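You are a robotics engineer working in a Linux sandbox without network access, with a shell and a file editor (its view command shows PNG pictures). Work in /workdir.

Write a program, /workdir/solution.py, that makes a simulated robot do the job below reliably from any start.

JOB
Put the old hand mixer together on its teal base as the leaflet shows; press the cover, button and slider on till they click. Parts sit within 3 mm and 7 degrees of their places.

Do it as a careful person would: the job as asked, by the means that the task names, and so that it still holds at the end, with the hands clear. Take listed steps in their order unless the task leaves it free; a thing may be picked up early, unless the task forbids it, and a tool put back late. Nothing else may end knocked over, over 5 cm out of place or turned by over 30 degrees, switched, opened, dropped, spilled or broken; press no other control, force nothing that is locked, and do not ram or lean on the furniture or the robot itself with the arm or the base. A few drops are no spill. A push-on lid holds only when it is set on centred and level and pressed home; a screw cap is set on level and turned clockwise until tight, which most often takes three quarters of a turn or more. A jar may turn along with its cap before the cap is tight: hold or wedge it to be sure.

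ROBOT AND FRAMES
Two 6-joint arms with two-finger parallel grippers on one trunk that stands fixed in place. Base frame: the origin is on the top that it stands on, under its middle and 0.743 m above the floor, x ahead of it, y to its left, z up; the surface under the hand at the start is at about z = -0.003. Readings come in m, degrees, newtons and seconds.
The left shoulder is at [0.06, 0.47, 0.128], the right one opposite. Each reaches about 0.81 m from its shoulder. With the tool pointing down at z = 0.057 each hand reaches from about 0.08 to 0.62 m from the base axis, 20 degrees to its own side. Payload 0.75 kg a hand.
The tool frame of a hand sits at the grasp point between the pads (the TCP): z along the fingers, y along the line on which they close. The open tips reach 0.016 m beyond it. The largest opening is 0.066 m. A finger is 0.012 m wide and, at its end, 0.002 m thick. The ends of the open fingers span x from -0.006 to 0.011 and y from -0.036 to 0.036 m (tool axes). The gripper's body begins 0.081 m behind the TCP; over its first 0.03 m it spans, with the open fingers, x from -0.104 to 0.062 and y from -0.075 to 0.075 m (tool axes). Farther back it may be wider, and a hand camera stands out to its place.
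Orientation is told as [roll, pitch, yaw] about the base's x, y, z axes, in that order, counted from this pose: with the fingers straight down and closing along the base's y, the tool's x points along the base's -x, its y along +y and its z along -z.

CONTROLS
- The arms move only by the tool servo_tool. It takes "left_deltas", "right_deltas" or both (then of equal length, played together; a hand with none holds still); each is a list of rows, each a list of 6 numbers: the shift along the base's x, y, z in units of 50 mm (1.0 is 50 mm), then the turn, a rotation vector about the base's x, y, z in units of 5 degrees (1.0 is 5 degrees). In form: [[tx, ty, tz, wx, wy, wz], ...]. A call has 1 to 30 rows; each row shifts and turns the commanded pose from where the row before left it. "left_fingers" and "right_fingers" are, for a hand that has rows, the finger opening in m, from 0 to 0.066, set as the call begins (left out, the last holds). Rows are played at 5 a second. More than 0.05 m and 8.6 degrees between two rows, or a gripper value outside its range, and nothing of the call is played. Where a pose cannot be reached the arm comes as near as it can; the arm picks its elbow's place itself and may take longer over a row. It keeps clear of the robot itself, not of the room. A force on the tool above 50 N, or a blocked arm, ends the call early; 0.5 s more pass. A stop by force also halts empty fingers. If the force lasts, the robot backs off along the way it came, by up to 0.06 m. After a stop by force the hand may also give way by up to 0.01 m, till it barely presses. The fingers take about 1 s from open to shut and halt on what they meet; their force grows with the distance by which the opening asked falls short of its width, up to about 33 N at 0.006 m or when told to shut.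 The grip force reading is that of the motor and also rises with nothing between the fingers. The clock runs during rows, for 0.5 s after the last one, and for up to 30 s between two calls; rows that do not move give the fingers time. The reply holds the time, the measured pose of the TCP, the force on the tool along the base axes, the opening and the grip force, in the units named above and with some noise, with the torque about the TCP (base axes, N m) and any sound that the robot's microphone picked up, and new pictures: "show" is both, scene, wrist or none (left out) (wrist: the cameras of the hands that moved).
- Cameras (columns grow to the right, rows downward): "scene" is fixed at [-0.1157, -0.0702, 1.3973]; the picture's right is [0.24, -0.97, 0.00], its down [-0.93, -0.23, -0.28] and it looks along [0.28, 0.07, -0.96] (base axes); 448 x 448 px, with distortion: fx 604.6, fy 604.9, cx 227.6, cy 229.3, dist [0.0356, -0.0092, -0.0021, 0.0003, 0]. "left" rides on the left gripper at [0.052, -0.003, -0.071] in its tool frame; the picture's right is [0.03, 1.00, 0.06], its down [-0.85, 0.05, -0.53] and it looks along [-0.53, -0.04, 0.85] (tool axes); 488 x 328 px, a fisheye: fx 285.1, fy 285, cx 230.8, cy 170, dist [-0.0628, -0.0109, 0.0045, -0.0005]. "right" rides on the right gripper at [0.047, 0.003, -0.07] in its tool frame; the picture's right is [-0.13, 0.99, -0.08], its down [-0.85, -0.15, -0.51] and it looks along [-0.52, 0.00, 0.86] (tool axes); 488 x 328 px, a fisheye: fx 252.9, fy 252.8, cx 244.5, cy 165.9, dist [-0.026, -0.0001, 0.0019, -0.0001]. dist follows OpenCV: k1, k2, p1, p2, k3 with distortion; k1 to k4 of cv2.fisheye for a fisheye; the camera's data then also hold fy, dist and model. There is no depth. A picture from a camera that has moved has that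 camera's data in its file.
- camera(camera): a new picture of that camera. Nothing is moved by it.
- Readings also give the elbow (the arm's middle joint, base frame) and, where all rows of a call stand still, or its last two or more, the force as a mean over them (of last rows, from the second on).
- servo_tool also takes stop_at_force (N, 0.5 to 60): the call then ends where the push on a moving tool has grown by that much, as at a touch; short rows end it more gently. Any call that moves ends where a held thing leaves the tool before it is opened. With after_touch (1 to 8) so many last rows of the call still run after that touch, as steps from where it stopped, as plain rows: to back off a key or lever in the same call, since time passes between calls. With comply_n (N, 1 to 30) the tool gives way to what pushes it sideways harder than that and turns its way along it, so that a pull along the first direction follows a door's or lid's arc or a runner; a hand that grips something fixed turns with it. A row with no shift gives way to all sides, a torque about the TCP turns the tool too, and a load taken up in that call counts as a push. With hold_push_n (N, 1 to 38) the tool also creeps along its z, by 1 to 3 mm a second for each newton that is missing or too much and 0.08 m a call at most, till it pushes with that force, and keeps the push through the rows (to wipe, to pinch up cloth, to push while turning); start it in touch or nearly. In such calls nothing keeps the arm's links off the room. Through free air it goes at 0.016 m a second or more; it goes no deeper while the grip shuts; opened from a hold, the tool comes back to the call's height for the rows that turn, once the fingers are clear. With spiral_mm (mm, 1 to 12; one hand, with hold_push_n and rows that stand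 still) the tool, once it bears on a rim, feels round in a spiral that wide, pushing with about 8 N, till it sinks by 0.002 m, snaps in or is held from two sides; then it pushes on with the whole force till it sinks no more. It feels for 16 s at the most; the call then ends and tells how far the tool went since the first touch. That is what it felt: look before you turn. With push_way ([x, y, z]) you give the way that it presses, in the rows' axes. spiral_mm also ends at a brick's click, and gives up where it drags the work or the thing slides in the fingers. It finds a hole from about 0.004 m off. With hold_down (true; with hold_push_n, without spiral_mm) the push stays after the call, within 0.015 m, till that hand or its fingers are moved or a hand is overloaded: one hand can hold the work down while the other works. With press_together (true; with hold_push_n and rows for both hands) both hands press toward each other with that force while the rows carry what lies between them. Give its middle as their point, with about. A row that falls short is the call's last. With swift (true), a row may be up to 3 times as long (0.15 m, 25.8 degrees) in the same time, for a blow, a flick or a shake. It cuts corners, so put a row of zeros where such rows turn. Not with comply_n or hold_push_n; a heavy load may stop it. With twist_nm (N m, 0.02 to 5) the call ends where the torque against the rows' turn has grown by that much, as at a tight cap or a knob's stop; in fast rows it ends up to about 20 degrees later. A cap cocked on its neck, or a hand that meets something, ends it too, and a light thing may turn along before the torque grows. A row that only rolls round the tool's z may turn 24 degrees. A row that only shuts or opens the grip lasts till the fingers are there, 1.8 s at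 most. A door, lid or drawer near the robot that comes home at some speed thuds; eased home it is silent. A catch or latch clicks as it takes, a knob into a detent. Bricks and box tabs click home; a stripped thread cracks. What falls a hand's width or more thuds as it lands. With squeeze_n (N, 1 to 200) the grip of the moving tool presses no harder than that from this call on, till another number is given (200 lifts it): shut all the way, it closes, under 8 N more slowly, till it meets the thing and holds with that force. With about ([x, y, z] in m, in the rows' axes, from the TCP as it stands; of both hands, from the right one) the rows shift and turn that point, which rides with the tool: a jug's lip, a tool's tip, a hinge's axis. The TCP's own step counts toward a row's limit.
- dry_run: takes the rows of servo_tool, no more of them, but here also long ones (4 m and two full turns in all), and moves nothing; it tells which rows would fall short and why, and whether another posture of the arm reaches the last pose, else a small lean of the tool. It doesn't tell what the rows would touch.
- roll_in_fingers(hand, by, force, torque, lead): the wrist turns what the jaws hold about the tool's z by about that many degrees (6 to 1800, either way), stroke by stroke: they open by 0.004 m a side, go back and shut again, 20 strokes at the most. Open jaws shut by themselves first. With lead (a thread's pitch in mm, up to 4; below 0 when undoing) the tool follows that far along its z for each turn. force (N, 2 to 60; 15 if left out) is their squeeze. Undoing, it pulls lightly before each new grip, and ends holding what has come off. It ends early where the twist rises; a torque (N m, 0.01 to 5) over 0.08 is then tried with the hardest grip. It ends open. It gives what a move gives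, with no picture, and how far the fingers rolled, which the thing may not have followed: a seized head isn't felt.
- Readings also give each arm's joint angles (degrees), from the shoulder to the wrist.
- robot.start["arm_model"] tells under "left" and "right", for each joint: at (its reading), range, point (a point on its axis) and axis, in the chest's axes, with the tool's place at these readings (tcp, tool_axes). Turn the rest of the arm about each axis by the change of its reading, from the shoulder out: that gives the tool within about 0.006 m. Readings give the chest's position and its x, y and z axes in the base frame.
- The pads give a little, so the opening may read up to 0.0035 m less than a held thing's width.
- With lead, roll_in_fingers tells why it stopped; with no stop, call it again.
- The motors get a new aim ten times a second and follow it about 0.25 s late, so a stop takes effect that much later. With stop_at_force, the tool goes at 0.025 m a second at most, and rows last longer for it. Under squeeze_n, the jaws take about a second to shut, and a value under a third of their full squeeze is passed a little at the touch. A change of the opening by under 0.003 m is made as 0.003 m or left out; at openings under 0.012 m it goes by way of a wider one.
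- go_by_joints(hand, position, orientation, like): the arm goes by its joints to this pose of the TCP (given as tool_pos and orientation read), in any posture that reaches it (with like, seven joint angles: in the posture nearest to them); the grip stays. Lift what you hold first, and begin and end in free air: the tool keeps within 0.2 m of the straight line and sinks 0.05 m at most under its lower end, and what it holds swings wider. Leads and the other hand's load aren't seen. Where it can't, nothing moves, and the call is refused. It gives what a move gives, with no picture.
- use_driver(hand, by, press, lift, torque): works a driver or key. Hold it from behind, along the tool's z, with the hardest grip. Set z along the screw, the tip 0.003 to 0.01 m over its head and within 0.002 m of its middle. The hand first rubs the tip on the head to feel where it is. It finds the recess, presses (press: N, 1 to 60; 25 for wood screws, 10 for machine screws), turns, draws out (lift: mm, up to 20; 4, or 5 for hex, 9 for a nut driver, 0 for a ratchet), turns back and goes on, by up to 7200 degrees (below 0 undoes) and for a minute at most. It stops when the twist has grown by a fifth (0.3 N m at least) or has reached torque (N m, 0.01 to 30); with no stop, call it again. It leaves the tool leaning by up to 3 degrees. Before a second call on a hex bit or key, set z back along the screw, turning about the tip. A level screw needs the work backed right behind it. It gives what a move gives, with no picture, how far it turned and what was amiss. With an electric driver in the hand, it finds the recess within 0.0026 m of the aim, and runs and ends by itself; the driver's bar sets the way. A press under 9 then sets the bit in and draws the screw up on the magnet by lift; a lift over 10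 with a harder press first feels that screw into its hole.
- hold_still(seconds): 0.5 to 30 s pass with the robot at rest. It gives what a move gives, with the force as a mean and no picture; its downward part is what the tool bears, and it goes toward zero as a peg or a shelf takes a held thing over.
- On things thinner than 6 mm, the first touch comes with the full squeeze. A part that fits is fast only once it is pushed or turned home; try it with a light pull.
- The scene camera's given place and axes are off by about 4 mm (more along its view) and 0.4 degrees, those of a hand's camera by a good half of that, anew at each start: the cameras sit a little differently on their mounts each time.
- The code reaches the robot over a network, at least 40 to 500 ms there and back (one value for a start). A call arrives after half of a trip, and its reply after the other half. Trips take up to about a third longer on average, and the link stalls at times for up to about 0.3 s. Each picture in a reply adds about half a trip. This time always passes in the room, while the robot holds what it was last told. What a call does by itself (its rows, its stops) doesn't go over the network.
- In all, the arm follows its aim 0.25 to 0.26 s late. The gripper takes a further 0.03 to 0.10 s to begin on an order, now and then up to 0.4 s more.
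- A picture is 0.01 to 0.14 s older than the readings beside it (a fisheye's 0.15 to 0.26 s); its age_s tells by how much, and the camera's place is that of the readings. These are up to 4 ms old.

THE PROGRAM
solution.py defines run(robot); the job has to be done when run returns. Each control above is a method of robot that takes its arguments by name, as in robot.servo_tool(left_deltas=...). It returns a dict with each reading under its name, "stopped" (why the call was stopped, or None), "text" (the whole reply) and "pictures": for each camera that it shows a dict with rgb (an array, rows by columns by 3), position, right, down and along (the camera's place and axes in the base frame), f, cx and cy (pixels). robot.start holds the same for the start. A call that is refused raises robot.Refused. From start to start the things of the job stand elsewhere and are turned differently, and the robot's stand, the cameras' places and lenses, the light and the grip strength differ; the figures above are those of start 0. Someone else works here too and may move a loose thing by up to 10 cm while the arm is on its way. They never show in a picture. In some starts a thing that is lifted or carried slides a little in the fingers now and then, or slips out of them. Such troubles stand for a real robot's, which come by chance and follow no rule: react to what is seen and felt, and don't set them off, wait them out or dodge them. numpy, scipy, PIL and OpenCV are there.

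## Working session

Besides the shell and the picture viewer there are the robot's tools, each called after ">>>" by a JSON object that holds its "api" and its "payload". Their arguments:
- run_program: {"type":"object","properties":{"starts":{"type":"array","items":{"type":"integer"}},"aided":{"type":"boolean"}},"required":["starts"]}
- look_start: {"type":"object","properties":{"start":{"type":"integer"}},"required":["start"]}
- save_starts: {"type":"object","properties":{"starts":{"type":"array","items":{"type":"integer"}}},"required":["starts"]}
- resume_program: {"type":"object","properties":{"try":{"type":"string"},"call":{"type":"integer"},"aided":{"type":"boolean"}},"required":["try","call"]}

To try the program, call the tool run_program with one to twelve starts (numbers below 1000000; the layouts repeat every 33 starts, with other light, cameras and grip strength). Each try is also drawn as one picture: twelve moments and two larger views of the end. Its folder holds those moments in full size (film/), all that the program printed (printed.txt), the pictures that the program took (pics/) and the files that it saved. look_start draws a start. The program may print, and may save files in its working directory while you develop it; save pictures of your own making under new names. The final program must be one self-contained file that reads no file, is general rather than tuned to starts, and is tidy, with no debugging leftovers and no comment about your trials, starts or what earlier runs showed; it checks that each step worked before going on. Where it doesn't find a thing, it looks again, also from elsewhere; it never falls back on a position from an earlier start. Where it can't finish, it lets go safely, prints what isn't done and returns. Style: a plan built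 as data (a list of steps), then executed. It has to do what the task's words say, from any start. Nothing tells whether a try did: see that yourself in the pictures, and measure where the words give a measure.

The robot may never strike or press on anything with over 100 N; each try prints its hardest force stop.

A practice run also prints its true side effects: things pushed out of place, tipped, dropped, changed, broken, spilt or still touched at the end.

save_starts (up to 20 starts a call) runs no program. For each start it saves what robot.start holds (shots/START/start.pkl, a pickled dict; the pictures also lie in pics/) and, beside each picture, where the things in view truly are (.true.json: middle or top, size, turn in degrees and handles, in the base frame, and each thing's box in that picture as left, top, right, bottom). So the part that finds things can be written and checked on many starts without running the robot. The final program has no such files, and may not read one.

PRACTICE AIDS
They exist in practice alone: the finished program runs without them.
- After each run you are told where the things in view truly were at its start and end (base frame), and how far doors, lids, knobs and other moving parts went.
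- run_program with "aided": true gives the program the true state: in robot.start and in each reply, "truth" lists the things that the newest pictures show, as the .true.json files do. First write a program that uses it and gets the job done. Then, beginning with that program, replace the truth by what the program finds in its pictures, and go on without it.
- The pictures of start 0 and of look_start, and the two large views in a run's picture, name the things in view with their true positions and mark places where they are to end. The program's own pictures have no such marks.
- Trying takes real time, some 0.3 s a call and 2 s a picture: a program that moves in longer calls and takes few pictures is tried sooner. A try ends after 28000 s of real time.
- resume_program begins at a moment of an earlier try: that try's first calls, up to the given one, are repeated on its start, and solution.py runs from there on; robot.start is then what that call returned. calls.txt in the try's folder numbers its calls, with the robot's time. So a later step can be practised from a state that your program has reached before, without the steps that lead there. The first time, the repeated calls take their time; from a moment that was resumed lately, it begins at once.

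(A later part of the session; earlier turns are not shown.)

```bash
cd /workdir && cat src/e_net.py src/f_belief.py src/g_world.py src/h_space.py
```

```text
from d_parts import *

# ---------------------------------------------------------------- telling surfaces apart in a picture

class Labeller:
    """A small U-Net, trained on pictures of these parts, that gives every other pixel's chance to bear each label."""
    WIDTHS, DEPTHS = (24, 40, 56, 64), (1, 2, 1, 2)

    def __init__(self, packed):
        sizes = []
        for level, (before, width, depth) in enumerate(zip((3, *self.WIDTHS), self.WIDTHS, self.DEPTHS)):
            sizes += [(1 if level else 9, 4 * before, width)] + [(9, width, width)] * depth
        for before, width in zip(self.WIDTHS[::-1], self.WIDTHS[-2::-1]):
            sizes += [(1, before, width), (9, width, width)]
        data, self.layers = io.BytesIO(zlib.decompress(base64.b85decode("".join(packed.split())))), []
        for size in [*sizes, (1, self.WIDTHS[0], 48), (1, 48, LABELS)]:
            step, bias = np.frombuffer(data.read(4 * size[2]), np.float16).reshape(2, -1).astype(np.float32)
            self.layers.append((np.frombuffer(data.read(np.prod(size)), np.int8).reshape(size) * step, bias))

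    @staticmethod
    def convolve(image, weights, bias):
        high, wide, deep = image.shape
        if len(weights) == 1:
            return (image.reshape(-1, deep) @ weights[0] + bias).reshape(high, wide, -1)
        flat, row = np.pad(image, ((1, 2), (1, 0), (0, 0))).reshape(-1, deep), wide + 1
        total = np.tile(bias, (high * row, 1))
        for tap, matrix in enumerate(weights):
            total += flat[tap // 3 * row + tap % 3:][:high * row] @ matrix
        return total.reshape(high, row, -1)[:, :wide]

    def __call__(self, rgb):
        high, wide = rgb.shape[:2]
        image = np.pad((np.log(rgb + np.float32(12)) - 4.3) / 0.7, ((0, -high % 16), (0, -wide % 16), (0, 0)), "edge")
        layers, levels = iter(self.layers), []
        for depth in self.DEPTHS:
            image = np.concatenate([image[down::2, right::2] for down in (0, 1) for right in (0, 1)], 2)
            image = np.maximum(self.convolve(image, *next(layers)), 0)
            for _ in range(depth):
                image = np.maximum(image + self.convolve(image, *next(layers)), 0)
            levels.append(image)
        for level in levels[-2::-1]:
            image = level + self.convolve(image, *next(layers)).repeat(2, 0).repeat(2, 1)
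            image = np.maximum(image + self.convolve(image, *next(layers)), 0)
        image = np.maximum(self.convolve(image[:high // 2, :wide // 2], *next(layers)), 0)
        odds = np.exp(np.clip(self.convolve(image, *next(layers)), -25, 60)).transpose(2, 0, 1).copy()
        return odds / odds.sum(0)
from e_net import *

# ---------------------------------------------------------------- what is known, and how well

def doubt(millimetres, degrees):
    return np.r_[np.broadcast_to(millimetres, 3) * MM, np.broadcast_to(degrees, 3)]


def adjoint(frame):
    """Turns a small motion given in a frame into the same motion given in the outer frame."""
    out = np.zeros((6, 6))
    out[:3, :3] = out[3:, 3:] = frame[:3, :3]
    out[:3, 3:] = np.radians(np.cross(frame[:3, 3], frame[:3, :3].T).T)
    return out


class Belief:
    """A Kalman filter over all that is estimated from pictures."""

    def __init__(self, size=146):
        self.spread = np.zeros((size, size))
        self.unknowns = []

    def surprise(self, rows, misses):
        """By how many standard deviations such readings differ from what is expected."""
        return np.sqrt(misses @ np.linalg.solve(rows @ self.spread @ rows.T + np.eye(len(rows)), misses))

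    def correct(self, rows, misses):
        """Takes in readings of unit noise which say that rows @ (change of the estimates) = misses."""
        shared = self.spread @ rows.T
        gain = shared @ inv(rows @ shared + np.eye(len(rows)))
        self.spread -= (gain @ shared.T + shared @ gain.T) / 2
        step = gain @ misses
        for unknown in self.unknowns:
            unknown.move(step[unknown.slots])


class Unknown:
    """Some numbers in the belief."""

    def __init__(self, belief, value, doubts):
        self.belief, self.value = belief, value
        self.slots = sum(len(unknown.slots) for unknown in belief.unknowns) + np.arange(len(doubts))
        belief.unknowns.append(self)
        self.loosen(np.diag(doubts))

    def loosen(self, doubts, keep=1.0):
        spread = self.belief.spread
        spread[self.slots] *= keep
        spread[:, self.slots] *= keep
        spread[np.ix_(self.slots, self.slots)] += doubts @ doubts.T

    def move(self, step):
        self.value = self.value + step


class Placed(Unknown):
    """A pose in the belief, relative to whatever carries it."""

    def __init__(self, belief, carrier, frame, doubts):
        super().__init__(belief, frame, doubts)
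        self.carrier = carrier

    def move(self, step):
        self.value = self.value @ nudged(np.eye(4), step)

    def pose(self):
        return self.carrier.pose() @ self.value if self.carrier else self.value

    def sway(self):
        """How it moves in the base frame with each number of the belief."""
        rows = self.carrier.sway() if self.carrier else np.zeros((6, len(self.belief.spread)))
        rows[:, self.slots] += adjoint(self.pose())
        return rows

    def put(self, frame, doubts, keep=0.0):
        """Sets the pose; the doubts are along the carrier's axes."""
        self.value = inv(self.carrier.pose()) @ frame if self.carrier else frame
        self.loosen(adjoint(pose(axes=self.value[:3, :3].T)) * doubts, keep)

    def unsettle(self, doubts, pivot=None):
        """Allows for a small unseen motion about its origin, or about a frame of its carrier."""
        self.loosen(adjoint(inv(self.value) @ (pose(self.value[:3, 3]) if pivot is None else pivot)) * doubts)

    def pass_to(self, carrier):
        frame, rows = self.pose(), self.sway()
        if carrier:
            rows -= carrier.sway()
        change = np.eye(len(self.belief.spread))
        change[self.slots] = adjoint(inv(frame)) @ rows
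        self.belief.spread = change @ self.belief.spread @ change.T
        self.carrier = carrier
        self.put(frame, doubt(0, 0), keep=1.0)


class Thing(Placed):
    """A thing of the job. The board and the parts share one scale, which differs from day to day."""

    def __init__(self, belief, kind, scale):
        super().__init__(belief, None, np.eye(4), doubt(0, 0))
        self.kind, self.scale = kind, scale
        self.shape, self.rests, self.steady, self.holds, self.turns = KINDS[kind]
        self.found = self.fitted = self.grounded = False
        self.misses, self.clearest, self.gripped = 0, 0, 0.0
        self.votes, self.tried = np.zeros(4), []

    def size(self):
        return float(self.scale.value[0])

    def sized(self, frame=None):
        return (self.pose() if frame is None else frame) * ([self.size()] * 3 + [1])

    def middle(self):
        return apply(self.sized(), self.shape.middle)

    def turn_between(self, a, b, turns=None):
        """By how many degrees two of its poses differ, as far as that can be told."""
        if self.turns is ROUND:
            return angle(a[:3, 2], b[:3, 2])
        return length(rotation_vector(a @ rz(turns or self.turns) @ inv(b))).min()

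    def tool_for(self, frame, grasp, like):
        """The tool's pose that holds it in this grasp and pose; of several, the one turned most like `like`."""
        tools = frame @ rz(range(360) if self.turns is ROUND else self.turns) @ grasp
        return tools[(tools * like)[:, :3, :3].sum((1, 2)).argmax()]

    def faced(self):
        """Whether it is clear which of its sides bears the contacts, if it has any."""
        return CONTACTS not in self.shape.own or self.votes[0] > self.votes[1:].max() + 0.4


# ---------------------------------------------------------------- the arms

UPPER_ARM, FOREARM, HAND = (0.06, 0.3), 0.3, 0.1997
LOWEST, HIGHEST = np.array([-150, -50, 24, -168, 14, -170]), np.array([150, 66, 152, 168, 122, 170])
TIP = shift(4.6 * MM, 0, 16 * MM)


def chain(joints):
    """The frames of an arm's links in the frame of its shoulder; the last one is the tool's."""
    q = np.moveaxis(joints, -1, 0)
    steps = (rz(0 * q[0]), rz(q[0]), ry(q[1]), shift(UPPER_ARM[0], 0, UPPER_ARM[1]) @ ry(q[2] - 90),
             shift(FOREARM - 0.1) @ rx(q[3]), shift(0.1) @ ry(q[4]), rx(q[5]) @ shift(HAND) @ ry(90))
    return np.array(list(itertools.accumulate(steps, np.matmul)))


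def joints_for(tools):
    """The joint angles, elbow up, for tool poses in the frame of the shoulder."""
    def corner(a, b, opposite):
        return np.degrees(np.arccos(np.clip((a * a + b * b - opposite ** 2) / (2 * a * b), -1, 1)))

    wrist = tools[..., :3, 3] - HAND * tools[..., :3, 2]
    far, upper, crook = length(wrist), np.hypot(*UPPER_ARM), bearing(*UPPER_ARM[::-1])
    waist = bearing(wrist[..., 0], wrist[..., 1])
    shoulder = bearing(wrist[..., 2], length(wrist[..., :2])) - corner(upper, far, FOREARM) - crook
    elbow = 180 - corner(upper, FOREARM, far) + crook
    rest = np.moveaxis(ry(90 - shoulder - elbow) @ rz(-waist) @ tools @ ry(-90), (-2, -1), (0, 1))
    return np.stack([waist, shoulder, elbow, bearing(-rest[2, 0], rest[1, 0]),
                     bearing(rest[0, 0], np.hypot(rest[1, 0], rest[2, 0])), bearing(rest[0, 2], rest[0, 1])], -1)


def joint_twists(links):
    axes = np.array([link[:3, axis] for link, axis in zip(links[1:], (2, 1, 1, 0, 1, 2))])
    return np.c_[np.radians(np.cross(links[1:, :3, 3], axes)), axes].T


def camera_pose(picture):
    axes = np.transpose([picture["right"], picture["down"], picture["along"]])
    return pose(picture["position"], Rotation.from_matrix(axes).as_matrix())


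class Arm:
    """An arm as it truly stands: the motors' readings, corrected by what the pictures have shown."""
    PLAY = np.array([0.05, 0.05, 0.06, 0.1, 0.1, 0.15])

    def __init__(self, belief, hand, start):
        self.hand, self.side = hand, SIDE[hand]
        self.signs = np.array([-self.side, 1, 1, -self.side, 1, -self.side])
        self.shoulder = shift(0.06, 0.47 * self.side, 0.128)
        self.stand = Placed(belief, None, self.shoulder, doubt((4, 4, 2), (0.35, 0.35, 0)))
        self.offsets = Unknown(belief, np.zeros(6), [0.8, 0.5, 0.6, 2, 2, 2.5])
        self.play = Unknown(belief, np.zeros(6), self.PLAY)
        self.read(start)
        self.seen_at = self.joints
        mount = inv(self.nominal(self.joints)) @ camera_pose(start["pictures"][hand])
        self.camera = Placed(belief, self, mount, doubt(2.3, 0.2))
        self.lens = Lens(start["pictures"][hand])

    def read(self, reply):
        """Takes the joint angles from a reply, refined by its finer reading of the tool's place."""
        joints = np.delete(reply[f"{self.hand}_joint angles"], 2) * self.signs
        links = self.shoulder @ chain(joints)
        rows = (adjoint(pose(-links[-1, :3, 3])) @ joint_twists(links))[:3] / MM
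        miss = (reply[f"{self.hand}_tool_pos"] - links[-1, :3, 3]) / MM
        self.joints = joints + np.linalg.solve(rows.T @ rows + 3 * np.eye(6), rows.T @ miss)
        self.opening = reply[f"{self.hand}_opening"]

    def refresh_play(self):
        """The play in the joints falls anew as the arm moves."""
        keep = np.exp(-length(self.joints - self.seen_at) / 25)
        self.play.value = self.play.value * keep
        self.play.loosen(np.diag(self.PLAY) * np.sqrt(1 - keep ** 2), keep)
        self.seen_at = self.joints

    def nominal(self, joints):
        return self.shoulder @ chain(joints)[-1]

    def links(self, joints=None):
        return self.stand.value @ chain((self.joints if joints is None else joints) + self.offsets.value + self.play.value)

    def pose(self, joints=None):
        return self.links(joints)[-1]

    def sway(self):
        rows = self.stand.sway()
        rows[:, self.offsets.slots] = rows[:, self.play.slots] = joint_twists(self.links())
        return rows

    def solve(self, tools):
        return joints_for(inv(self.stand.value) @ tools) - self.offsets.value - self.play.value

    def leeway(self, joints):
        """How far (degrees) a posture is from the joints' limits and from swinging the elbow out over the table's side."""
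        elbow = apply(rz(joints[..., 0]) @ ry(joints[..., 1]), (UPPER_ARM[0], 0, UPPER_ARM[1]))
        return np.minimum(np.minimum(joints - LOWEST, HIGHEST - joints).min(-1), 300 * (0.085 - self.side * elbow[..., 1]))

    def bodies(self, joints=None, opening=None):
        """Its shapes with their frames: the two fingers, the camera, then the links from the stand out."""
        links = self.links(joints)
        opening = self.opening if opening is None else opening
        return [*((FINGERS[side], links[-1] @ shift(y=side * opening / 2)) for side in (1, -1)),
                (CAMERA, links[-1] @ self.camera.value), *zip(LINKS, links)]
from f_belief import *

# ---------------------------------------------------------------- the work place

PARTS = ("base", "cover", "motor", "switch", "bridge", "plunger", "button", "slider", "capacitor", "spring", "gear", "gear")
POT = Shape(lathe([(0, 0), (90, 0), (90, 260), (0, 260)], ROOM, corners=12))
BOARD_THICKNESS, BOARD_HOLES = 18 * MM, 14 * MM


class World:
    """The arms and the things, as far as they are known."""

    def __init__(self, start):
        self.belief = Belief()
        self.arms = {hand: Arm(self.belief, hand, start) for hand in HANDS}
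        self.scale, unscaled = Unknown(self.belief, np.array([0.97]), [0.03]), Unknown(self.belief, np.ones(1), [1e-5])
        self.parts = [Thing(self.belief, kind, self.scale) for kind in PARTS]
        self.base, self.cover = self.parts[:2]
        self.board, self.leaflet = Thing(self.belief, "board", self.scale), Thing(self.belief, "leaflet", unscaled)
        self.board.value = shift(0.33, 0, 0.012) @ rz(-90)
        self.leaflet.value = shift(0.58, 0, self.table()) @ rz(-90)
        self.fingers = {arm: Thing(self.belief, "fingers", unscaled) for arm in self.arms.values()}
        for arm, fingers in self.fingers.items():
            fingers.carrier = arm
            fingers.put(arm.pose(), doubt(0.15, 0.3))

    def read(self, reply):
        """Takes in the arms' readings; fingers that have closed further have lost what they held."""
        for arm in self.arms.values():
            arm.read(reply)
            held = self.held_by(arm)
            if held and arm.opening < min(held.gripped / 2, 5 * MM):
                held.pass_to(None)
                held.found = False

    def mate(self, arm):
        return self.arms[OTHER[arm.hand]]

    def held_by(self, arm):
        return next((part for part in self.parts if part.carrier is arm), None)

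    def table(self):
        return self.board.value[2, 3] - BOARD_THICKNESS * self.board.size()

    def above_ground(self, points):
        """How far points are from the board and the table."""
        local = abs(apply(inv(self.board.sized()), points) - self.board.shape.middle) - np.ptp(self.board.shape.points, axis=0) / 2
        board = (length(np.maximum(local, 0)) + np.minimum(local.max(-1), 0)) * self.board.size()
        return np.minimum(board, points[..., 2] - self.table())

    def ground_under(self, point):
        on_board = (abs(apply(inv(self.board.sized()), point)) < self.board.shape.points.max(0))[:2].all()
        return self.board.value[2, 3] if on_board else self.table()

    def hovering(self, thing):
        """The lowest point of a thing, and its height over what it would stand on."""
        points = apply(thing.sized(), thing.shape.points)
        foot = points[points[:, 2].argmin()]
        ground = self.ground_under(thing.middle())
        if thing.kind == "gear" and ground > max(self.table(), foot[2] + BOARD_HOLES / 2):
            ground -= BOARD_HOLES * thing.size()
        return foot, foot[2] - ground

    def ground(self, thing):
        """Takes in that a loose thing lies on one of its sides on the board or the table, if the pictures bear that out."""
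        def assume(rows, misses):
            if self.belief.surprise(rows, misses) < 3:
                self.belief.correct(rows, misses)

        ups = ((thing.pose() @ rz(thing.turns))[:, :3, :3] @ np.transpose(thing.rests)).swapaxes(1, 2)
        turn, rest = np.unravel_index(ups[..., 2].argmax(), ups.shape[:2])
        slack = 0.25 if np.abs(thing.rests[rest]).max() == 1 else 3.0
        assume(thing.sway()[3:5] / slack, rotation_vector(swing(ups[turn, rest], UP))[:2] / slack)
        foot, height = self.hovering(thing)
        rows = adjoint(pose(-foot)) @ (thing.sway() - self.board.sway())
        assume(rows[2:3] / (0.5 * MM), np.array([-height / (0.5 * MM)]))
        thing.grounded = True

    def seat(self, thing, at):
        """Takes in that a part stands at this point of the base, within the play that it has there."""
        slack = doubt((0.6, 0.6, 0.3), 1.0)[:5]
        rows = np.zeros((5, len(self.belief.spread)))
        rows[:, thing.slots] = adjoint(pose(axes=thing.value[:3, :3]))[:5] / slack[:, None]
        self.belief.correct(rows, np.r_[at - thing.value[:3, 3], rotation_vector(swing(thing.value[:3, 2], UP))[:2]] / slack)

    def scenery(self):
        """The leaflet, and the pots that stand in the corners to either side of it."""
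        x, y = self.leaflet.value[:2, 3]
        return [(self.leaflet.shape, self.leaflet.value), *((POT, shift(x + 0.02, y + side * 0.52, self.table())) for side in (1, -1))]

    def bodies(self, eye, without=(), postures={}):
        """All shapes with their frames as the eye has them; postures: other joints and openings than the arms have now."""
        bodies = [(part.shape, part.sized()) for part in self.parts if part.found and part not in without]
        if self.board.found:
            bodies.append((self.board.shape, shift(z=-2 * MM) @ self.board.sized()))
        bodies += [body for arm in self.arms.values() for body in arm.bodies(*postures.get(arm, ()))]
        return [(shape, eye @ frame) for shape, frame in bodies]
from g_world import *

# ---------------------------------------------------------------- free space

ROOMY = 0.03


def hand_cloud(arm, opening):
    """Points on a hand in its tool frame, and the room that each must keep; the fingertips may go closest."""
    points = [apply(arm.camera.value, CAMERA.cloud(8 * MM)), LINKS[-1].cloud(14 * MM)]
    for side, finger in FINGERS.items():
        fine, coarse = finger.cloud(3 * MM), finger.cloud(7 * MM)
        points.append(np.r_[fine[fine[:, 2] > 0], coarse[coarse[:, 2] <= 0]] + (0, side * opening / 2, 0))
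    points = np.concatenate(points)
    return points, 1.2 * MM + 0.055 * (TIP[2, 3] - points[:, 2])


class Space:
    """All that an arm has to keep clear of."""
    margin = 0.012

    def __init__(self, world, arm, opening=None, without=(), load=None, other=True, extra=()):
        """load: a thing and its pose in the tool frame (else what the hand holds); other: whether the other arm counts."""
        self.world, self.arm = world, arm
        self.hand, self.room = hand_cloud(arm, arm.opening if opening is None else opening)
        held = world.held_by(arm)
        thing, frame = load or (held, held and held.value)
        if thing and thing not in without:
            points = apply(thing.sized(frame), thing.shape.cloud(thing.shape.radius / 8))
            self.hand, self.room = np.r_[self.hand, points], np.r_[self.room, np.full(len(points), 2 * MM)]
        mate = world.mate(arm)
        things = [each for each in world.parts if each.found and each not in (thing, *without) and each.carrier is not arm
                  and (other or each.carrier is not mate)]
        placed = [(MAST, np.eye(4)), (LINKS[0], arm.stand.value), (LINKS[0], mate.stand.value), *world.scenery()]
        clouds = [apply(each.sized(), each.shape.cloud(2.5 * MM)) for each in things]
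        if other:
            placed += mate.bodies()[4:-1]
            clouds.append(apply(mate.pose(), hand_cloud(mate, mate.opening)[0]))
        clouds += [apply(frame, shape.cloud(14 * MM)) for shape, frame in placed]
        self.tree = cKDTree(np.concatenate([*clouds, *extra]), balanced_tree=False)

    def distances(self, points, far=ROOMY):
        return np.minimum(self.world.above_ground(points), self.tree.query(points, eps=0.15, distance_upper_bound=far + 0.01)[0])

    def hand_gap(self, tools, far=ROOMY):
        return np.minimum((self.distances(apply(tools, self.hand), far) - self.room).min(-1), far)

    def gap(self, joints, far=ROOMY):
        """The room that is left round the arm in these postures, up to `far`."""
        links = self.arm.links(joints)
        points = np.concatenate([apply(links[number], LINKS[number].cloud(25 * MM)) for number in (3, 4, 5)], -2)
        turret = apply(inv(self.arm.stand.value) @ links[-1], self.hand[::4])
        turret[..., 2] = np.maximum(turret[..., 2] - 0.04, 0)
        return np.min([self.hand_gap(links[-1], far), self.distances(points, far + 0.01).min(-1) - 0.016,
                       length(turret).min(-1) - 0.085], axis=0)

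    def passable(self, start, end, gaps, margin):
        """Whether the joints can go straight from start to end; near a tight end less room is asked for."""
        travel = abs(end - start) @ [0.009, 0.009, 0.007, 0.004, 0.004, 0.002] / 1.5
        shares = np.linspace(0, 1, int(travel / (margin + 0.002)) + 3)[1:-1]
        needed = np.minimum(gaps[0] + 0.1 * travel * shares, gaps[1] + 0.1 * travel * (1 - shares))
        needed = np.minimum(np.minimum(needed, 0.7 * needed) - 1.5 * MM, margin)
        return all((self.gap(start + shares[first::4, None] * (end - start), margin + MM) > needed[first::4]).all()
                   for first in (2, 0, 1, 3) if first < len(shares))

    def way_out(self, joints, dice):
        """Postures that lead from this one up and into the open."""
        way = []
        for stride in (0.02, 0.035, 0.05, 0.06):
            steps = stride * unit(np.r_[[UP], dice.normal(UP / 2, 1, (11, 3))])
            options = self.arm.solve(pose(steps) @ self.arm.pose(joints))
            merit = self.gap(options) + 0.1 * steps[:, 2] + 0.003 * np.minimum(self.arm.leeway(options), 2)
            joints = options[merit.argmax()]
            way.append(joints)
        return way

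    def route(self, goal):
        """Postures that lead from where the arm is to the goal, or None."""
        arm, dice = self.arm, np.random.default_rng(1)
        nodes = ends = np.array([arm.joints, goal])
        gaps, verdicts = self.gap(ends), {}
        if self.passable(*ends, gaps, self.margin):
            return ends
        fresh = self.way_out(ends[0], dice) + self.way_out(ends[1], dice)
        for margin, spread in ((self.margin, 0.5), (0.8 * self.margin, 1), (0.6 * self.margin, 1), (0.35 * self.margin, 1.5)):
            blends = np.r_[np.zeros((6, 6)), np.ones((6, 6)), dice.choice([0, 0.5, 1], (8, 6))]
            fresh = np.array([*fresh, *(ends[0] + blends * (ends[1] - ends[0]) + spread * dice.normal(
                [10 * arm.side, -22, 5, 0, 0, 0], [15, 10, 15, 10, 10, 10], blends.shape))])
            fresh = fresh[arm.leeway(fresh) > 0]
            room = self.gap(fresh, 0.02)
            nodes, gaps = np.r_[nodes, fresh[room > margin / 2]], np.r_[gaps, room[room > margin / 2]]
            costs = length((nodes[:, None] - nodes) * [1, 1, 0.8, 0.4, 0.4, 0.25]) + 3 + 8000 * np.maximum(0.018 - gaps, 0)
            fresh, verdicts = [], {edge: good for edge, good in verdicts.items() if good}
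            while True:
                for edge, good in verdicts.items():
                    costs[edge] *= good
                before = dijkstra(costs, indices=0, return_predecessors=True)[1]
                if before[1] < 0:
                    break
                way = [1]
                while way[0]:
                    way.insert(0, before[way[0]])
                for edge in zip(way, way[1:]):
                    if edge not in verdicts:
                        verdicts[edge] = self.passable(*nodes[list(edge)], gaps[list(edge)], margin)
                    if not verdicts[edge]:
                        break
                else:
                    return nodes[way]
        return None
```

```bash
cd /workdir && cat src/i_motion.py src/j_choice.py
```

```text
from h_space import *

# ---------------------------------------------------------------- moving the arms

ROW = np.array([0.05] * 3 + [5.0] * 3)
DOWN = ry(180)
GIVE = np.array([0.47, 0.47, 0.47, 0.5, 0.5, 5.5])
LEARNING = np.array([0.15, 0.2, 0.2, 0.03, 0.03, 0.15])


class Trouble(Exception):
    """A step did not go as it should."""


class NoWay(Trouble):
    """An arm can't get to where it should."""


def sag(joints):
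    """By how much (degrees) the soft joints give under the arm's own weight."""
    links = chain(joints * [0, 1, 1, 1, 1, 1])
    elbow, wrist, tool = (links[number][..., 0, 3] for number in (3, 5, 6))
    forearm = 1.8 * (wrist - elbow) + 0.5 * (tool - wrist)
    return np.stack([0 * elbow, forearm + 3.3 * elbow, forearm, *[0 * elbow] * 3], -1)


class Driver:
    """Plays paths on the robot. It leads each joint by what sag and friction will take from it."""

    def __init__(self, robot, world):
        self.robot, self.world = robot, world
        self.orders = {hand: arm.nominal(arm.joints - sag(arm.joints)) for hand, arm in world.arms.items()}
        self.leads = {hand: np.outer([-1, 1], [0.3, 0.55, 0.4, 0, 0, 0.3]) for hand in HANDS}
        self.synced = set()
        self.reply, self.clicks = robot.start, 0

    def call(self, name, **arguments):
        self.reply = getattr(self.robot, name)(**arguments)
        self.world.read(self.reply)
        self.clicks += any("heard" in line and ("snap" in line or "click" in line) for line in self.reply["text"].splitlines())
        return self.reply

    def sync(self, arm):
        """Gives the arm an absolute order, from which the following rows count."""
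        joints = arm.joints - sag(arm.joints)
        order = arm.nominal(joints)
        with contextlib.suppress(self.robot.Refused):
            self.call("go_by_joints", hand=arm.hand, position=order[:3, 3].tolist(),
                      orientation=Rotation.from_matrix((order @ DOWN)[:3, :3]).as_euler("xyz", degrees=True).tolist(),
                      like=np.insert(joints * arm.signs, 2, 0).tolist())
            self.orders[arm.hand] = order
            self.synced.add(arm.hand)

    def play(self, arm, orders, fingers=None, **options):
        """Sends tool poses as rows; tells whether all of them were played."""
        if arm.hand not in self.synced:
            self.sync(arm)
        if fingers is not None:
            options[f"{arm.hand}_fingers"] = float(np.clip(fingers, 0, OPEN))
        for first in range(0, len(orders), 30):
            poses = np.r_[[self.orders[arm.hand]], orders[first:first + 30]]
            reply = self.call("servo_tool", **{f"{arm.hand}_deltas": (step_between(poses[:-1], poses[1:]) / ROW).tolist()}, **options)
            self.orders[arm.hand] = poses[-1]
            if reply["stopped"] or "out of reach" in reply["text"]:
                self.orders[arm.hand] = arm.nominal(arm.joints)
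                self.synced.discard(arm.hand)
                return False
        return True

    def follow(self, arm, postures, speed=1.0, free=True, rest=0, **options):
        """Goes through the postures, easing in and out. free: whether nothing is touched on the way."""
        way = np.r_[[arm.joints], postures]
        dense = np.concatenate([np.linspace(a, b, 8, endpoint=False) for a, b in zip(way, way[1:])] + [way[-1:]])
        tools = arm.nominal(dense)
        steps = step_between(tools[:-1], tools[1:])
        effort = np.r_[0, np.cumsum(np.maximum(length(steps[:, :3]) / 0.04, length(steps[:, 3:]) / 6.5))] / speed
        count = int(effort[-1] + 2.5)
        pace = np.cumsum(np.minimum(np.minimum(np.arange(count) + 1.2, 0.8 * np.arange(count)[::-1] + 0.5), 2))
        path = np.transpose([np.interp(pace / pace[-1] * effort[-1], effort, joint) for joint in dense.T])
        senses = np.array(list(itertools.accumulate(np.diff(np.r_[way[:1], path], axis=0) / 0.04,
                                                    lambda sense, step: np.clip(sense + step, -1, 1), initial=np.zeros(6))))[1:]
        shares = np.stack([1 - senses, 1 + senses], 1) / 2
        orders = arm.nominal(path - sag(path) + (shares * self.leads[arm.hand]).sum(1))
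        done = self.play(arm, np.r_[orders, orders[-1:].repeat(rest, 0)], **options)
        if done and free:
            self.leads[arm.hand] += LEARNING * (shares[-1] > 0.9) * np.clip(path[-1] - arm.joints, -0.4, 0.4)
        return done

    def travel(self, arm, goal, fingers=None):
        """Takes the arm to a posture by a free way, and opens or shuts the fingers as far as there is room for it."""
        space = Space(self.world, arm, max(arm.opening, fingers or 0))
        early, late = space.gap(np.array([arm.joints, goal])) > 4 * MM
        narrowing = fingers is None or fingers < arm.opening + 3 * MM
        at_once = narrowing or early and late
        way = (space if at_once else Space(self.world, arm)).route(goal) if arm.leeway(goal) > -1 else None
        if way is None:
            raise NoWay(f"the {arm.hand} arm has no free way")
        if not self.follow(arm, way[1:], 0.7 if self.world.held_by(arm) else 1.0, rest=1, fingers=fingers if at_once else None):
            raise Trouble(f"the {arm.hand} arm was held up on its way")
        if late and not at_once:
            self.grip(arm, fingers)

    def withdraw(self, arm):
        """Draws a hand out of a tight place: an empty one along its fingers, a loaded one upward."""
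        if Space(self.world, arm).gap(arm.joints) < 6 * MM:
            self.glide(arm, shift(z=0.04) @ arm.pose() if self.world.held_by(arm) else arm.pose() @ shift(z=-0.04), 0.2, free=False)

    def glide(self, arm, tool, speed=0.3, **options):
        """Takes the tool to a pose in a straight line."""
        start = arm.pose()
        step = step_between(start, tool)
        return self.follow(arm, arm.solve(np.array([nudged(start, step * share) for share in np.linspace(0.2, 1, 5)])), speed, **options)

    def settle(self, arm, tool, point=TIP[:3, 3], within=0.5 * MM):
        """Brings a point of the tool to rest close to where that pose has it; gives the distance left."""
        for _ in range(6):
            miss = apply(arm.pose(), point) - apply(tool, point)
            if length(miss * [1, 1, 0.6]) < within or not self.glide(arm, tool):
                break
        return length(apply(arm.pose(), point) - apply(tool, point))

    def grip(self, arm, opening):
        self.play(arm, self.orders[arm.hand][None].repeat(2, 0), opening)

    def press(self, arm, most):
        """Pushes straight down on what the hand rests on, harder and harder up to `most` newtons, until it clicks.
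        The soft joints are wound up each by its own share, so that the fingers don't push sideways."""
        tip, clicks, force = apply(arm.pose(), TIP[:3, 3]), self.clicks, 0.0
        slack = arm.joints - sag(arm.joints)
        winding = -GIVE * np.degrees(adjoint(pose(-tip)) @ joint_twists(arm.links()))[2]
        while force < most and self.clicks == clicks and length((apply(arm.pose(), TIP[:3, 3]) - tip) * (1, 1, 0.5)) < 5 * MM:
            forces = np.linspace(force, min(force + 6, most), 4)[1:]
            if not self.play(arm, arm.nominal(slack + np.outer(forces, winding))):
                return self.clicks > clicks
            force = forces[-1]
        self.play(arm, arm.nominal(slack + np.outer(np.linspace(force, 0, int(force / 5) + 3)[1:], winding)))
        return self.clicks > clicks
from i_motion import *

# ---------------------------------------------------------------- choosing grasps and points of view

SPARE = 12 * MM
HAND_CORNERS = np.array([(58, 0, -72), (-100, -21, -98), (-100, 21, -98), *itertools.product((-24, 28), (-75, 75), (-81,))]) * MM
FINGER_EDGES = np.array([(TIP[0, 3] + across * (5 * MM + 0.27 * back), side, TIP[2, 3] - back)
                         for across in (-1, 1) for side in (-1, 1) for back in (0, 0.007, 0.015, 0.025)])
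UNCHECKED = 0.6
# A grasp: the tool's poses in the thing's frame, one for each turn that leaves the thing alike.
Grasp = namedtuple("Grasp", "frames width hold")
# A leg of a thing's way: the tool's poses at its two ends, and whether the other hand takes over there.
Leg = namedtuple("Leg", "arm grasp start end hands_over")


def cheapest(floors, extra, slack=0.15, most=150):
    """The index and the sum at which floors[index] + extra(index) is about least; extra is slow and never negative."""
    best, least = None, np.inf
    for count, index in enumerate(np.argsort(floors, kind="stable")):
        if floors[index] + slack >= least or count > (most if best is not None else 6 * most):
            break
        cost = floors[index] + extra(index)
        if cost < least:
            best, least = index, cost
    return best, least


def strain(arm, joints):
    """The cost of postures near the arm's limits."""
    leeway = arm.leeway(joints)
    return np.where(leeway > 1, 1.5 * np.exp(-np.maximum(leeway, 0) / 7), np.inf)


def crowding(gap):
    return np.where(gap > 0, 2.5 * np.exp(-np.maximum(gap, 0) / (2.5 * MM)), np.inf)


def spread_for(width, spare=SPARE):
    return min(width + spare, OPEN)


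def grasps_of(world, thing):
    """The ways to hold a thing in which only the pads touch it."""
    tree, grasps = cKDTree(thing.shape.cloud(1.5 * MM) * thing.size()), []
    for hold in thing.holds:
        width = hold.width * MM * thing.size()
        points = hand_cloud(world.arms["left"], spread_for(width, 5 * MM))[0]
        points = np.r_[points, points[points[:, 2] > 0] - 0.015 * UP]
        for way, pitch in itertools.product(hold.bearings, range(-180, 180, 10)):
            frame = (pose(np.multiply(hold.at, MM * thing.size())) @ rz(way - 90) @ DOWN @ ry(pitch)
                     @ shift(z=hold.depth * MM) @ inv(TIP))
            if tree.query(apply(frame, points), distance_upper_bound=MM)[0].min() > 0.9 * MM:
                grasps.append(Grasp(rz(thing.turns) @ frame, width, hold))
    return grasps


def free_spots(world, thing, count, dice):
    """Points on the board with room for a thing round them."""
    spots = apply(world.board.sized(), dice.uniform(-1, 1, (20 * count, 3)) * (0.3, 0.14 - thing.shape.radius * 0.7, 0))
    room = Space(world, world.arms["left"], without=[thing], other=False).tree.query(spots)[0] - thing.shape.radius
    merit = np.minimum(room, 0.06) - 0.3 * abs(spots[:, 0] - 0.27) + dice.uniform(0, 0.04, len(spots))
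    best = np.argsort(-merit)[:count]
    return spots[best[room[best] > -0.2 * thing.shape.radius]]


def standing_on(spot, thing, frame):
    points = apply(thing.sized(frame), thing.shape.points)
    return pose(spot - [*(points.min(0) + points.max(0))[:2] / 2, points[:, 2].min()]) @ frame


def room_round(world, thing, frames):
    tree = Space(world, world.arms["left"], without=[thing], other=False).tree
    points = apply(thing.sized(np.reshape(frames, (-1, 4, 4))), thing.shape.cloud(thing.shape.radius / 5))
    return tree.query(points, eps=0.2, distance_upper_bound=0.05)[0].min(1)


def resting_places(world, thing, count, dice):
    """Poses in which a thing could be put down on the board."""
    frames = [standing_on(spot, thing, rz(dice.uniform(0, 360)) @ pose(axes=swing(np.array(thing.rests[dice.integers(thing.steady)]), UP)))
              for spot in free_spots(world, thing, count, dice)]
    return [frame for frame, room in zip(frames, room_round(world, thing, frames)) if room > 0.012]


def setting_down(world, arm, thing, dice):
    """A pose of the tool in which it can leave what it holds on the board."""
    tools = np.array([standing_on(spot, thing, rz(dice.uniform(0, 360)) @ ry(dice.uniform(-60, 60)) @ DOWN @ thing.value)
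                      for spot in free_spots(world, thing, 60, dice).repeat(12, 0)]).reshape(-1, 4, 4) @ inv(thing.value)
    ups = (tools @ thing.value)[:, None, 2:3, :3] @ rz(thing.turns)[:, :3, :3] @ np.transpose(thing.rests[:thing.steady])
    floors = strain(arm, arm.solve(tools)) + 8 * np.arccos(np.minimum(ups.max((1, 2, 3)), 1))
    space = Space(world, arm, spread_for(arm.opening, 7 * MM), [thing])
    best = cheapest(floors, lambda number: np.minimum(crowding(min(
        space.gap(arm.solve(tools[number])), room_round(world, thing, tools[number] @ thing.value)[0] - 8 * MM)), 50))[0]
    if best is None:
        raise Trouble(f"there is no room to put the {thing.kind} down")
    return tools[best]


def awkwardness(world, frame):
    """How bad a pose of the base is for the work: not firm on the board, far from either arm, or close under the trunk."""
    spots = apply(frame, [(-0.06, 0, 0), (0.022, 0, 0)])
    corners = apply(world.base.sized(frame), oblong(84, 34, 0) * MM)
    firm = all(abs(corner[2] - world.ground_under(corner)) < 3 * MM for corner in corners)
    reaches = [length((spots - arm.shoulder[:3, 3])[:, :2]).max() - 0.53 for arm in world.arms.values()]
    return 30 * (not firm) + (np.maximum([*reaches, 0.21 - spots[:, 0].min()], 0) ** 2).sum() / 0.025 ** 2


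def work_places(world, dice):
    """Good poses for the base, with their prices, the best first."""
    frames = shift(*dice.uniform((0.19, -0.08), (0.34, 0.08), (500, 2)).T, world.board.value[2, 3]) @ rz(dice.uniform(0, 360, 500))
    prices = np.array([max(awkwardness(world, shift(x) @ frame) for x in (0, -0.012)) for frame in frames])
    room = room_round(world, world.base, frames)
    prices += np.where(room > 0.008, 5 * np.exp(-room / 0.02), np.inf)
    return [(frames[number], prices[number]) for number in np.argsort(prices)[:25] if prices[number] < 30]


def pressing(world, thing, point, dice):
    """The arm and the tool's pose with which to press on a point of a thing."""
    options = list(itertools.product(world.arms.values(), pose(point) @ pose(axes=Rotation.from_rotvec(
        dice.normal(0, 0.12, (300, 3))).as_matrix()) @ rz(dice.uniform(0, 360, 300)) @ DOWN @ inv(TIP)))
    spaces = {arm: Space(world, arm, 0, [thing], other=False) for arm in world.arms.values()}
    floors = np.array([strain(arm, arm.solve(np.array([tool, shift(z=0.03) @ tool]))).max() + (angle(tool[:3, 2], -UP) / 10) ** 2
                       + 5 * length(point - arm.shoulder[:3, 3]) + 3 * (thing is world.cover) * (tool[:3, 0] @ thing.pose()[:3, 0]) ** 2
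                       for arm, tool in options])
    best = cheapest(floors, lambda number: crowding(spaces[options[number][0]].gap(options[number][0].solve(options[number][1]))))[0]
    if best is None:
        raise Trouble(f"no hand gets at the {thing.kind}")
    return options[best]


class Itinerary:
    """Finds how to get a thing from where it is to one of its goals: in one grasp if that can be done, else with
    stops on the board or a change of hands. Places and grasps are the nodes of a graph; its edges are first priced
    roughly, and checked against the surroundings only when the best way runs along them."""

    def __init__(self, world, thing, grasps, goals, stops, dice):
        """goals: poses with their prices; stops: poses in which it may be put down between."""
        self.world, self.thing, self.grasps, self.dice = world, thing, grasps, dice
        self.arms = list(world.arms.values())
        self.places = np.array([thing.pose(), *(frame for frame, _ in goals), *stops])
        self.prices = np.array([np.inf, *(price for _, price in goals), *[np.inf] * len(stops)])
        self.frames = np.array([grasp.frames for grasp in grasps])
        self.costs = np.array([[self.rough_cost(arm, place @ self.frames) for arm in self.arms] for place in self.places])
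        self.costs += np.array([[1 + grasp.hold.cost / 2] for grasp in grasps])
        self.costs[1:1 + len(goals), :, [not grasp.hold.fits for grasp in grasps]] = np.inf
        self.costs[1 + len(goals):] += 1
        self.costs += UNCHECKED
        for tool in thing.tried:
            turns = length(rotation_vector((self.places[0] @ self.frames @ inv(tool)).reshape(-1, 4, 4)))
            self.costs[0] += 1.5 * np.exp(-(turns / 30) ** 2).reshape(len(grasps), -1)
        self.swaps = np.array([self.rough_swaps(grasp) for grasp in grasps]) + 3 * UNCHECKED
        self.spaces, self.checked, self.meetings = {}, set(), {}

    def space(self, arm, width, spare):
        if (arm, width, spare) not in self.spaces:
            self.spaces[arm, width, spare] = Space(self.world, arm, spread_for(width, spare), [self.thing], other=False)
        return self.spaces[arm, width, spare]

    def rough_cost(self, arm, tools):
        lean = angle(tools[..., :3, 2], -UP)
        costs, likely = np.full(lean.shape, np.inf), lean < 95
        likely[likely] = self.world.above_ground(apply(tools[likely], HAND_CORNERS)).min(-1) > 6 * MM
        costs[likely] = (lean[likely] / 45) ** 2 + strain(arm, arm.solve(tools[likely]))
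        return costs

    def rough_swaps(self, grasp):
        """What it costs at least to go from one grasp to each other one with the other hand."""
        others = inv(grasp.frames[0]) @ self.frames
        apart = angle(others[..., :3, 2], UP)
        edges = np.array([FINGER_EDGES * (1, other.width / 2, 1) for other in self.grasps])
        x, y, z = np.moveaxis(edges[:, None] @ others[..., :3, :3].swapaxes(-1, -2) + (others[..., None, :3, 3] - TIP[:3, 3]), -1, 0)
        beyond = abs(y) - grasp.width / 2
        gap = np.max([z, abs(x) - 5 * MM + 0.27 * z, -beyond, beyond - 2 * MM + 0.45 * z], axis=0).min(-1)
        return np.where((apart > 75) & (gap > 2 * MM), 2.5 + ((apart - 120) / 50) ** 2 + crowding(gap - 2 * MM) / 2, np.inf)

    def check_access(self, place, hand, number, turn):
        """Prices the coming, opening and lifting of one grasp at one place."""
        arm, tool = self.arms[hand], self.places[place] @ self.frames[number, turn]
        joints = arm.solve(np.array([tool, tool @ shift(z=-0.012), tool @ shift(z=-0.04), shift(z=0.04) @ tool]))
        space, strains = self.space(arm, self.grasps[number].width, 6 * MM if place else SPARE), strain(arm, joints)
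        gap = space.gap(joints[0], 0.01) if np.isfinite(strains.max()) else 0
        self.costs[place, hand, number, turn] += strains.max() - strains[0] - UNCHECKED + crowding(
            gap if gap <= 0 else min(gap, space.gap(joints[1:], 0.01).min()))
        self.checked.add((place, hand, number, turn))

    def check_swap(self, left, right):
        """Prices the change of hands between two grasps, and finds a pose in the air for it."""
        grasps, costs = (self.grasps[left], self.grasps[right]), self.swaps[left, right]
        (points, _), (others, room) = (hand_cloud(arm, grasp.width) for arm, grasp in zip(self.arms, grasps))
        tree = cKDTree(apply(grasps[0].frames[0], points), balanced_tree=False)
        turns = np.argsort(costs)[:3]
        gaps = tree.query(apply(grasps[1].frames[turns], others), distance_upper_bound=0.02)[0] - 1.6 * room
        costs[turns] += crowding(gaps.min(-1)) / 2 - 3 * UNCHECKED
        turn = turns[costs[turns].argmin()]
        cost, self.meetings[left, right] = costs[turn], (None, None)
        costs[:] = np.inf
        if np.isfinite(cost):
            frames = pose(self.dice.uniform((0.2, -0.13, 0.07), (0.42, 0.13, 0.2), (1500, 3)),
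                          Rotation.random(1500, random_state=self.dice).as_matrix()) @ pose(-grasps[0].frames[0, :3, 3])
            tools = frames @ grasps[0].frames[0], frames @ grasps[1].frames[turn]
            joints = [arm.solve(np.stack([tool, tool @ shift(z=-0.05)], 1)) for arm, tool in zip(self.arms, tools)]
            over_base = np.exp(-(length((tools[0][:, :3, 3] - self.world.base.middle())[:, :2]) / 0.09) ** 2)
            floors = sum(strain(*each).max(1) for each in zip(self.arms, joints)) / 2 + 4 * tools[0][:, 2, 3] + over_base
            spaces = [self.space(arm, grasp.width, SPARE) for arm, grasp in zip(self.arms, grasps)]
            load = self.thing.shape.cloud(self.thing.shape.radius / 8)
            best, extra = cheapest(floors, lambda number: 0 if spaces[0].distances(apply(frames[number], load)).min() > 0.02 and all(
                space.gap(each[number], 0.013).min() > 0.012 for space, each in zip(spaces, joints)) else np.inf, most=4)
            if best is not None:
                costs[turn], self.meetings[left, right] = cost + extra / 3, (tools[0][best], tools[1][best])

    def legs(self, limit=np.inf, checks=500):
        """The legs of the best way, or None."""
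        places, grasps = len(self.places), len(self.grasps)
        graph = np.zeros((places + 2 * grasps,) * 2)
        for _ in range(checks):
            graph[:places, places:] = self.costs.min(-1).reshape(places, -1)
            graph[places:-grasps, -grasps:] = self.swaps.min(-1)
            costs, before = dijkstra(csr_matrix(np.where(graph < np.inf, graph, 0)), False, 0, True)
            way = [(costs[:places] + self.prices).argmin()]
            self.cost = costs[way[0]] + self.prices[way[0]]
            if not self.cost < limit:
                return None
            while way[0]:
                way.insert(0, before[way[0]])
            legs = []
            for start, node, end in zip(way, way[1:], way[2:]):
                if node >= places:
                    hand, number = divmod(node - places, grasps)
                    legs.append(Leg(self.arms[hand], self.grasps[number], self.tool_at(start, hand, number),
                                    self.tool_at(end, hand, number), end >= places))
            if all(leg.start is not None and leg.end is not None for leg in legs):
                return legs
        return None

    def tool_at(self, node, hand, number):
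        """The tool's pose where a grasp meets a node of the graph; None if that edge had yet to be checked."""
        if node < len(self.places):
            turn = self.costs[node, hand, number].argmin()
            if (node, hand, number, turn) in self.checked:
                return self.places[node] @ self.frames[number, turn]
            return self.check_access(node, hand, number, turn)
        pair = (number, (node - len(self.places)) % len(self.grasps))[::1 - 2 * hand]
        return self.meetings[pair][hand] if pair in self.meetings else self.check_swap(*pair)


def viewpoint(world, arm, targets, watched, distances, lens_height, avoid, dice):
    """A free posture from which the arm's camera sees the target points well, or None.
    watched: how deep they may lie inside what is seen; avoid: directions from which they have been seen already."""
    count, middle = 2500, targets.mean(0)
    far, rise = dice.uniform(*distances, count), dice.uniform(10, 85, count)
    aside = dice.uniform([-14, -4], [14, 20], (count, 2))
    cameras = (pose(middle) @ rz(dice.uniform(0, 360, count)) @ ry(90 + rise) @ shift(z=-far)
               @ rz(dice.uniform(0, 360, count)) @ ry(aside[:, 0]) @ rx(-aside[:, 1]))
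    joints = arm.solve(cameras @ inv(arm.camera.value))
    floors = (strain(arm, joints) + far / 0.04 + ((rise - lens_height) / 30) ** 2
              + length((joints - arm.joints) * [1, 1, 1, 0.5, 0.5, 0.3]) / 200)
    for direction in avoid:
        floors += 3 * np.exp(-(angle(cameras[:, :3, 3] - middle, direction) / 35) ** 2)
    space = Space(world, arm, OPEN)
    rough = apply(cameras @ inv(arm.camera.value), space.hand[::40])
    floors[(rough[..., 2].min(1) < world.table() + 0.02)] = np.inf

    def extra(number):
        gap = space.gap(joints[number]) if space.distances(rough[number], 0.005).min() > 0.012 else 0
        if gap < space.margin:
            return np.inf
        eye = inv(cameras[number])
        spots = apply(eye, targets)
        depth = cast(world.bodies(eye, postures={arm: (joints[number], OPEN)}), unit(spots))[0]
        return 8 * np.mean((depth < length(spots) - watched) | ~arm.lens.shows(spots, 12)) + 60 * (ROOMY - gap)

    best = cheapest(floors, extra, slack=0.8, most=120)[0]
    return None if best is None else joints[best]
```

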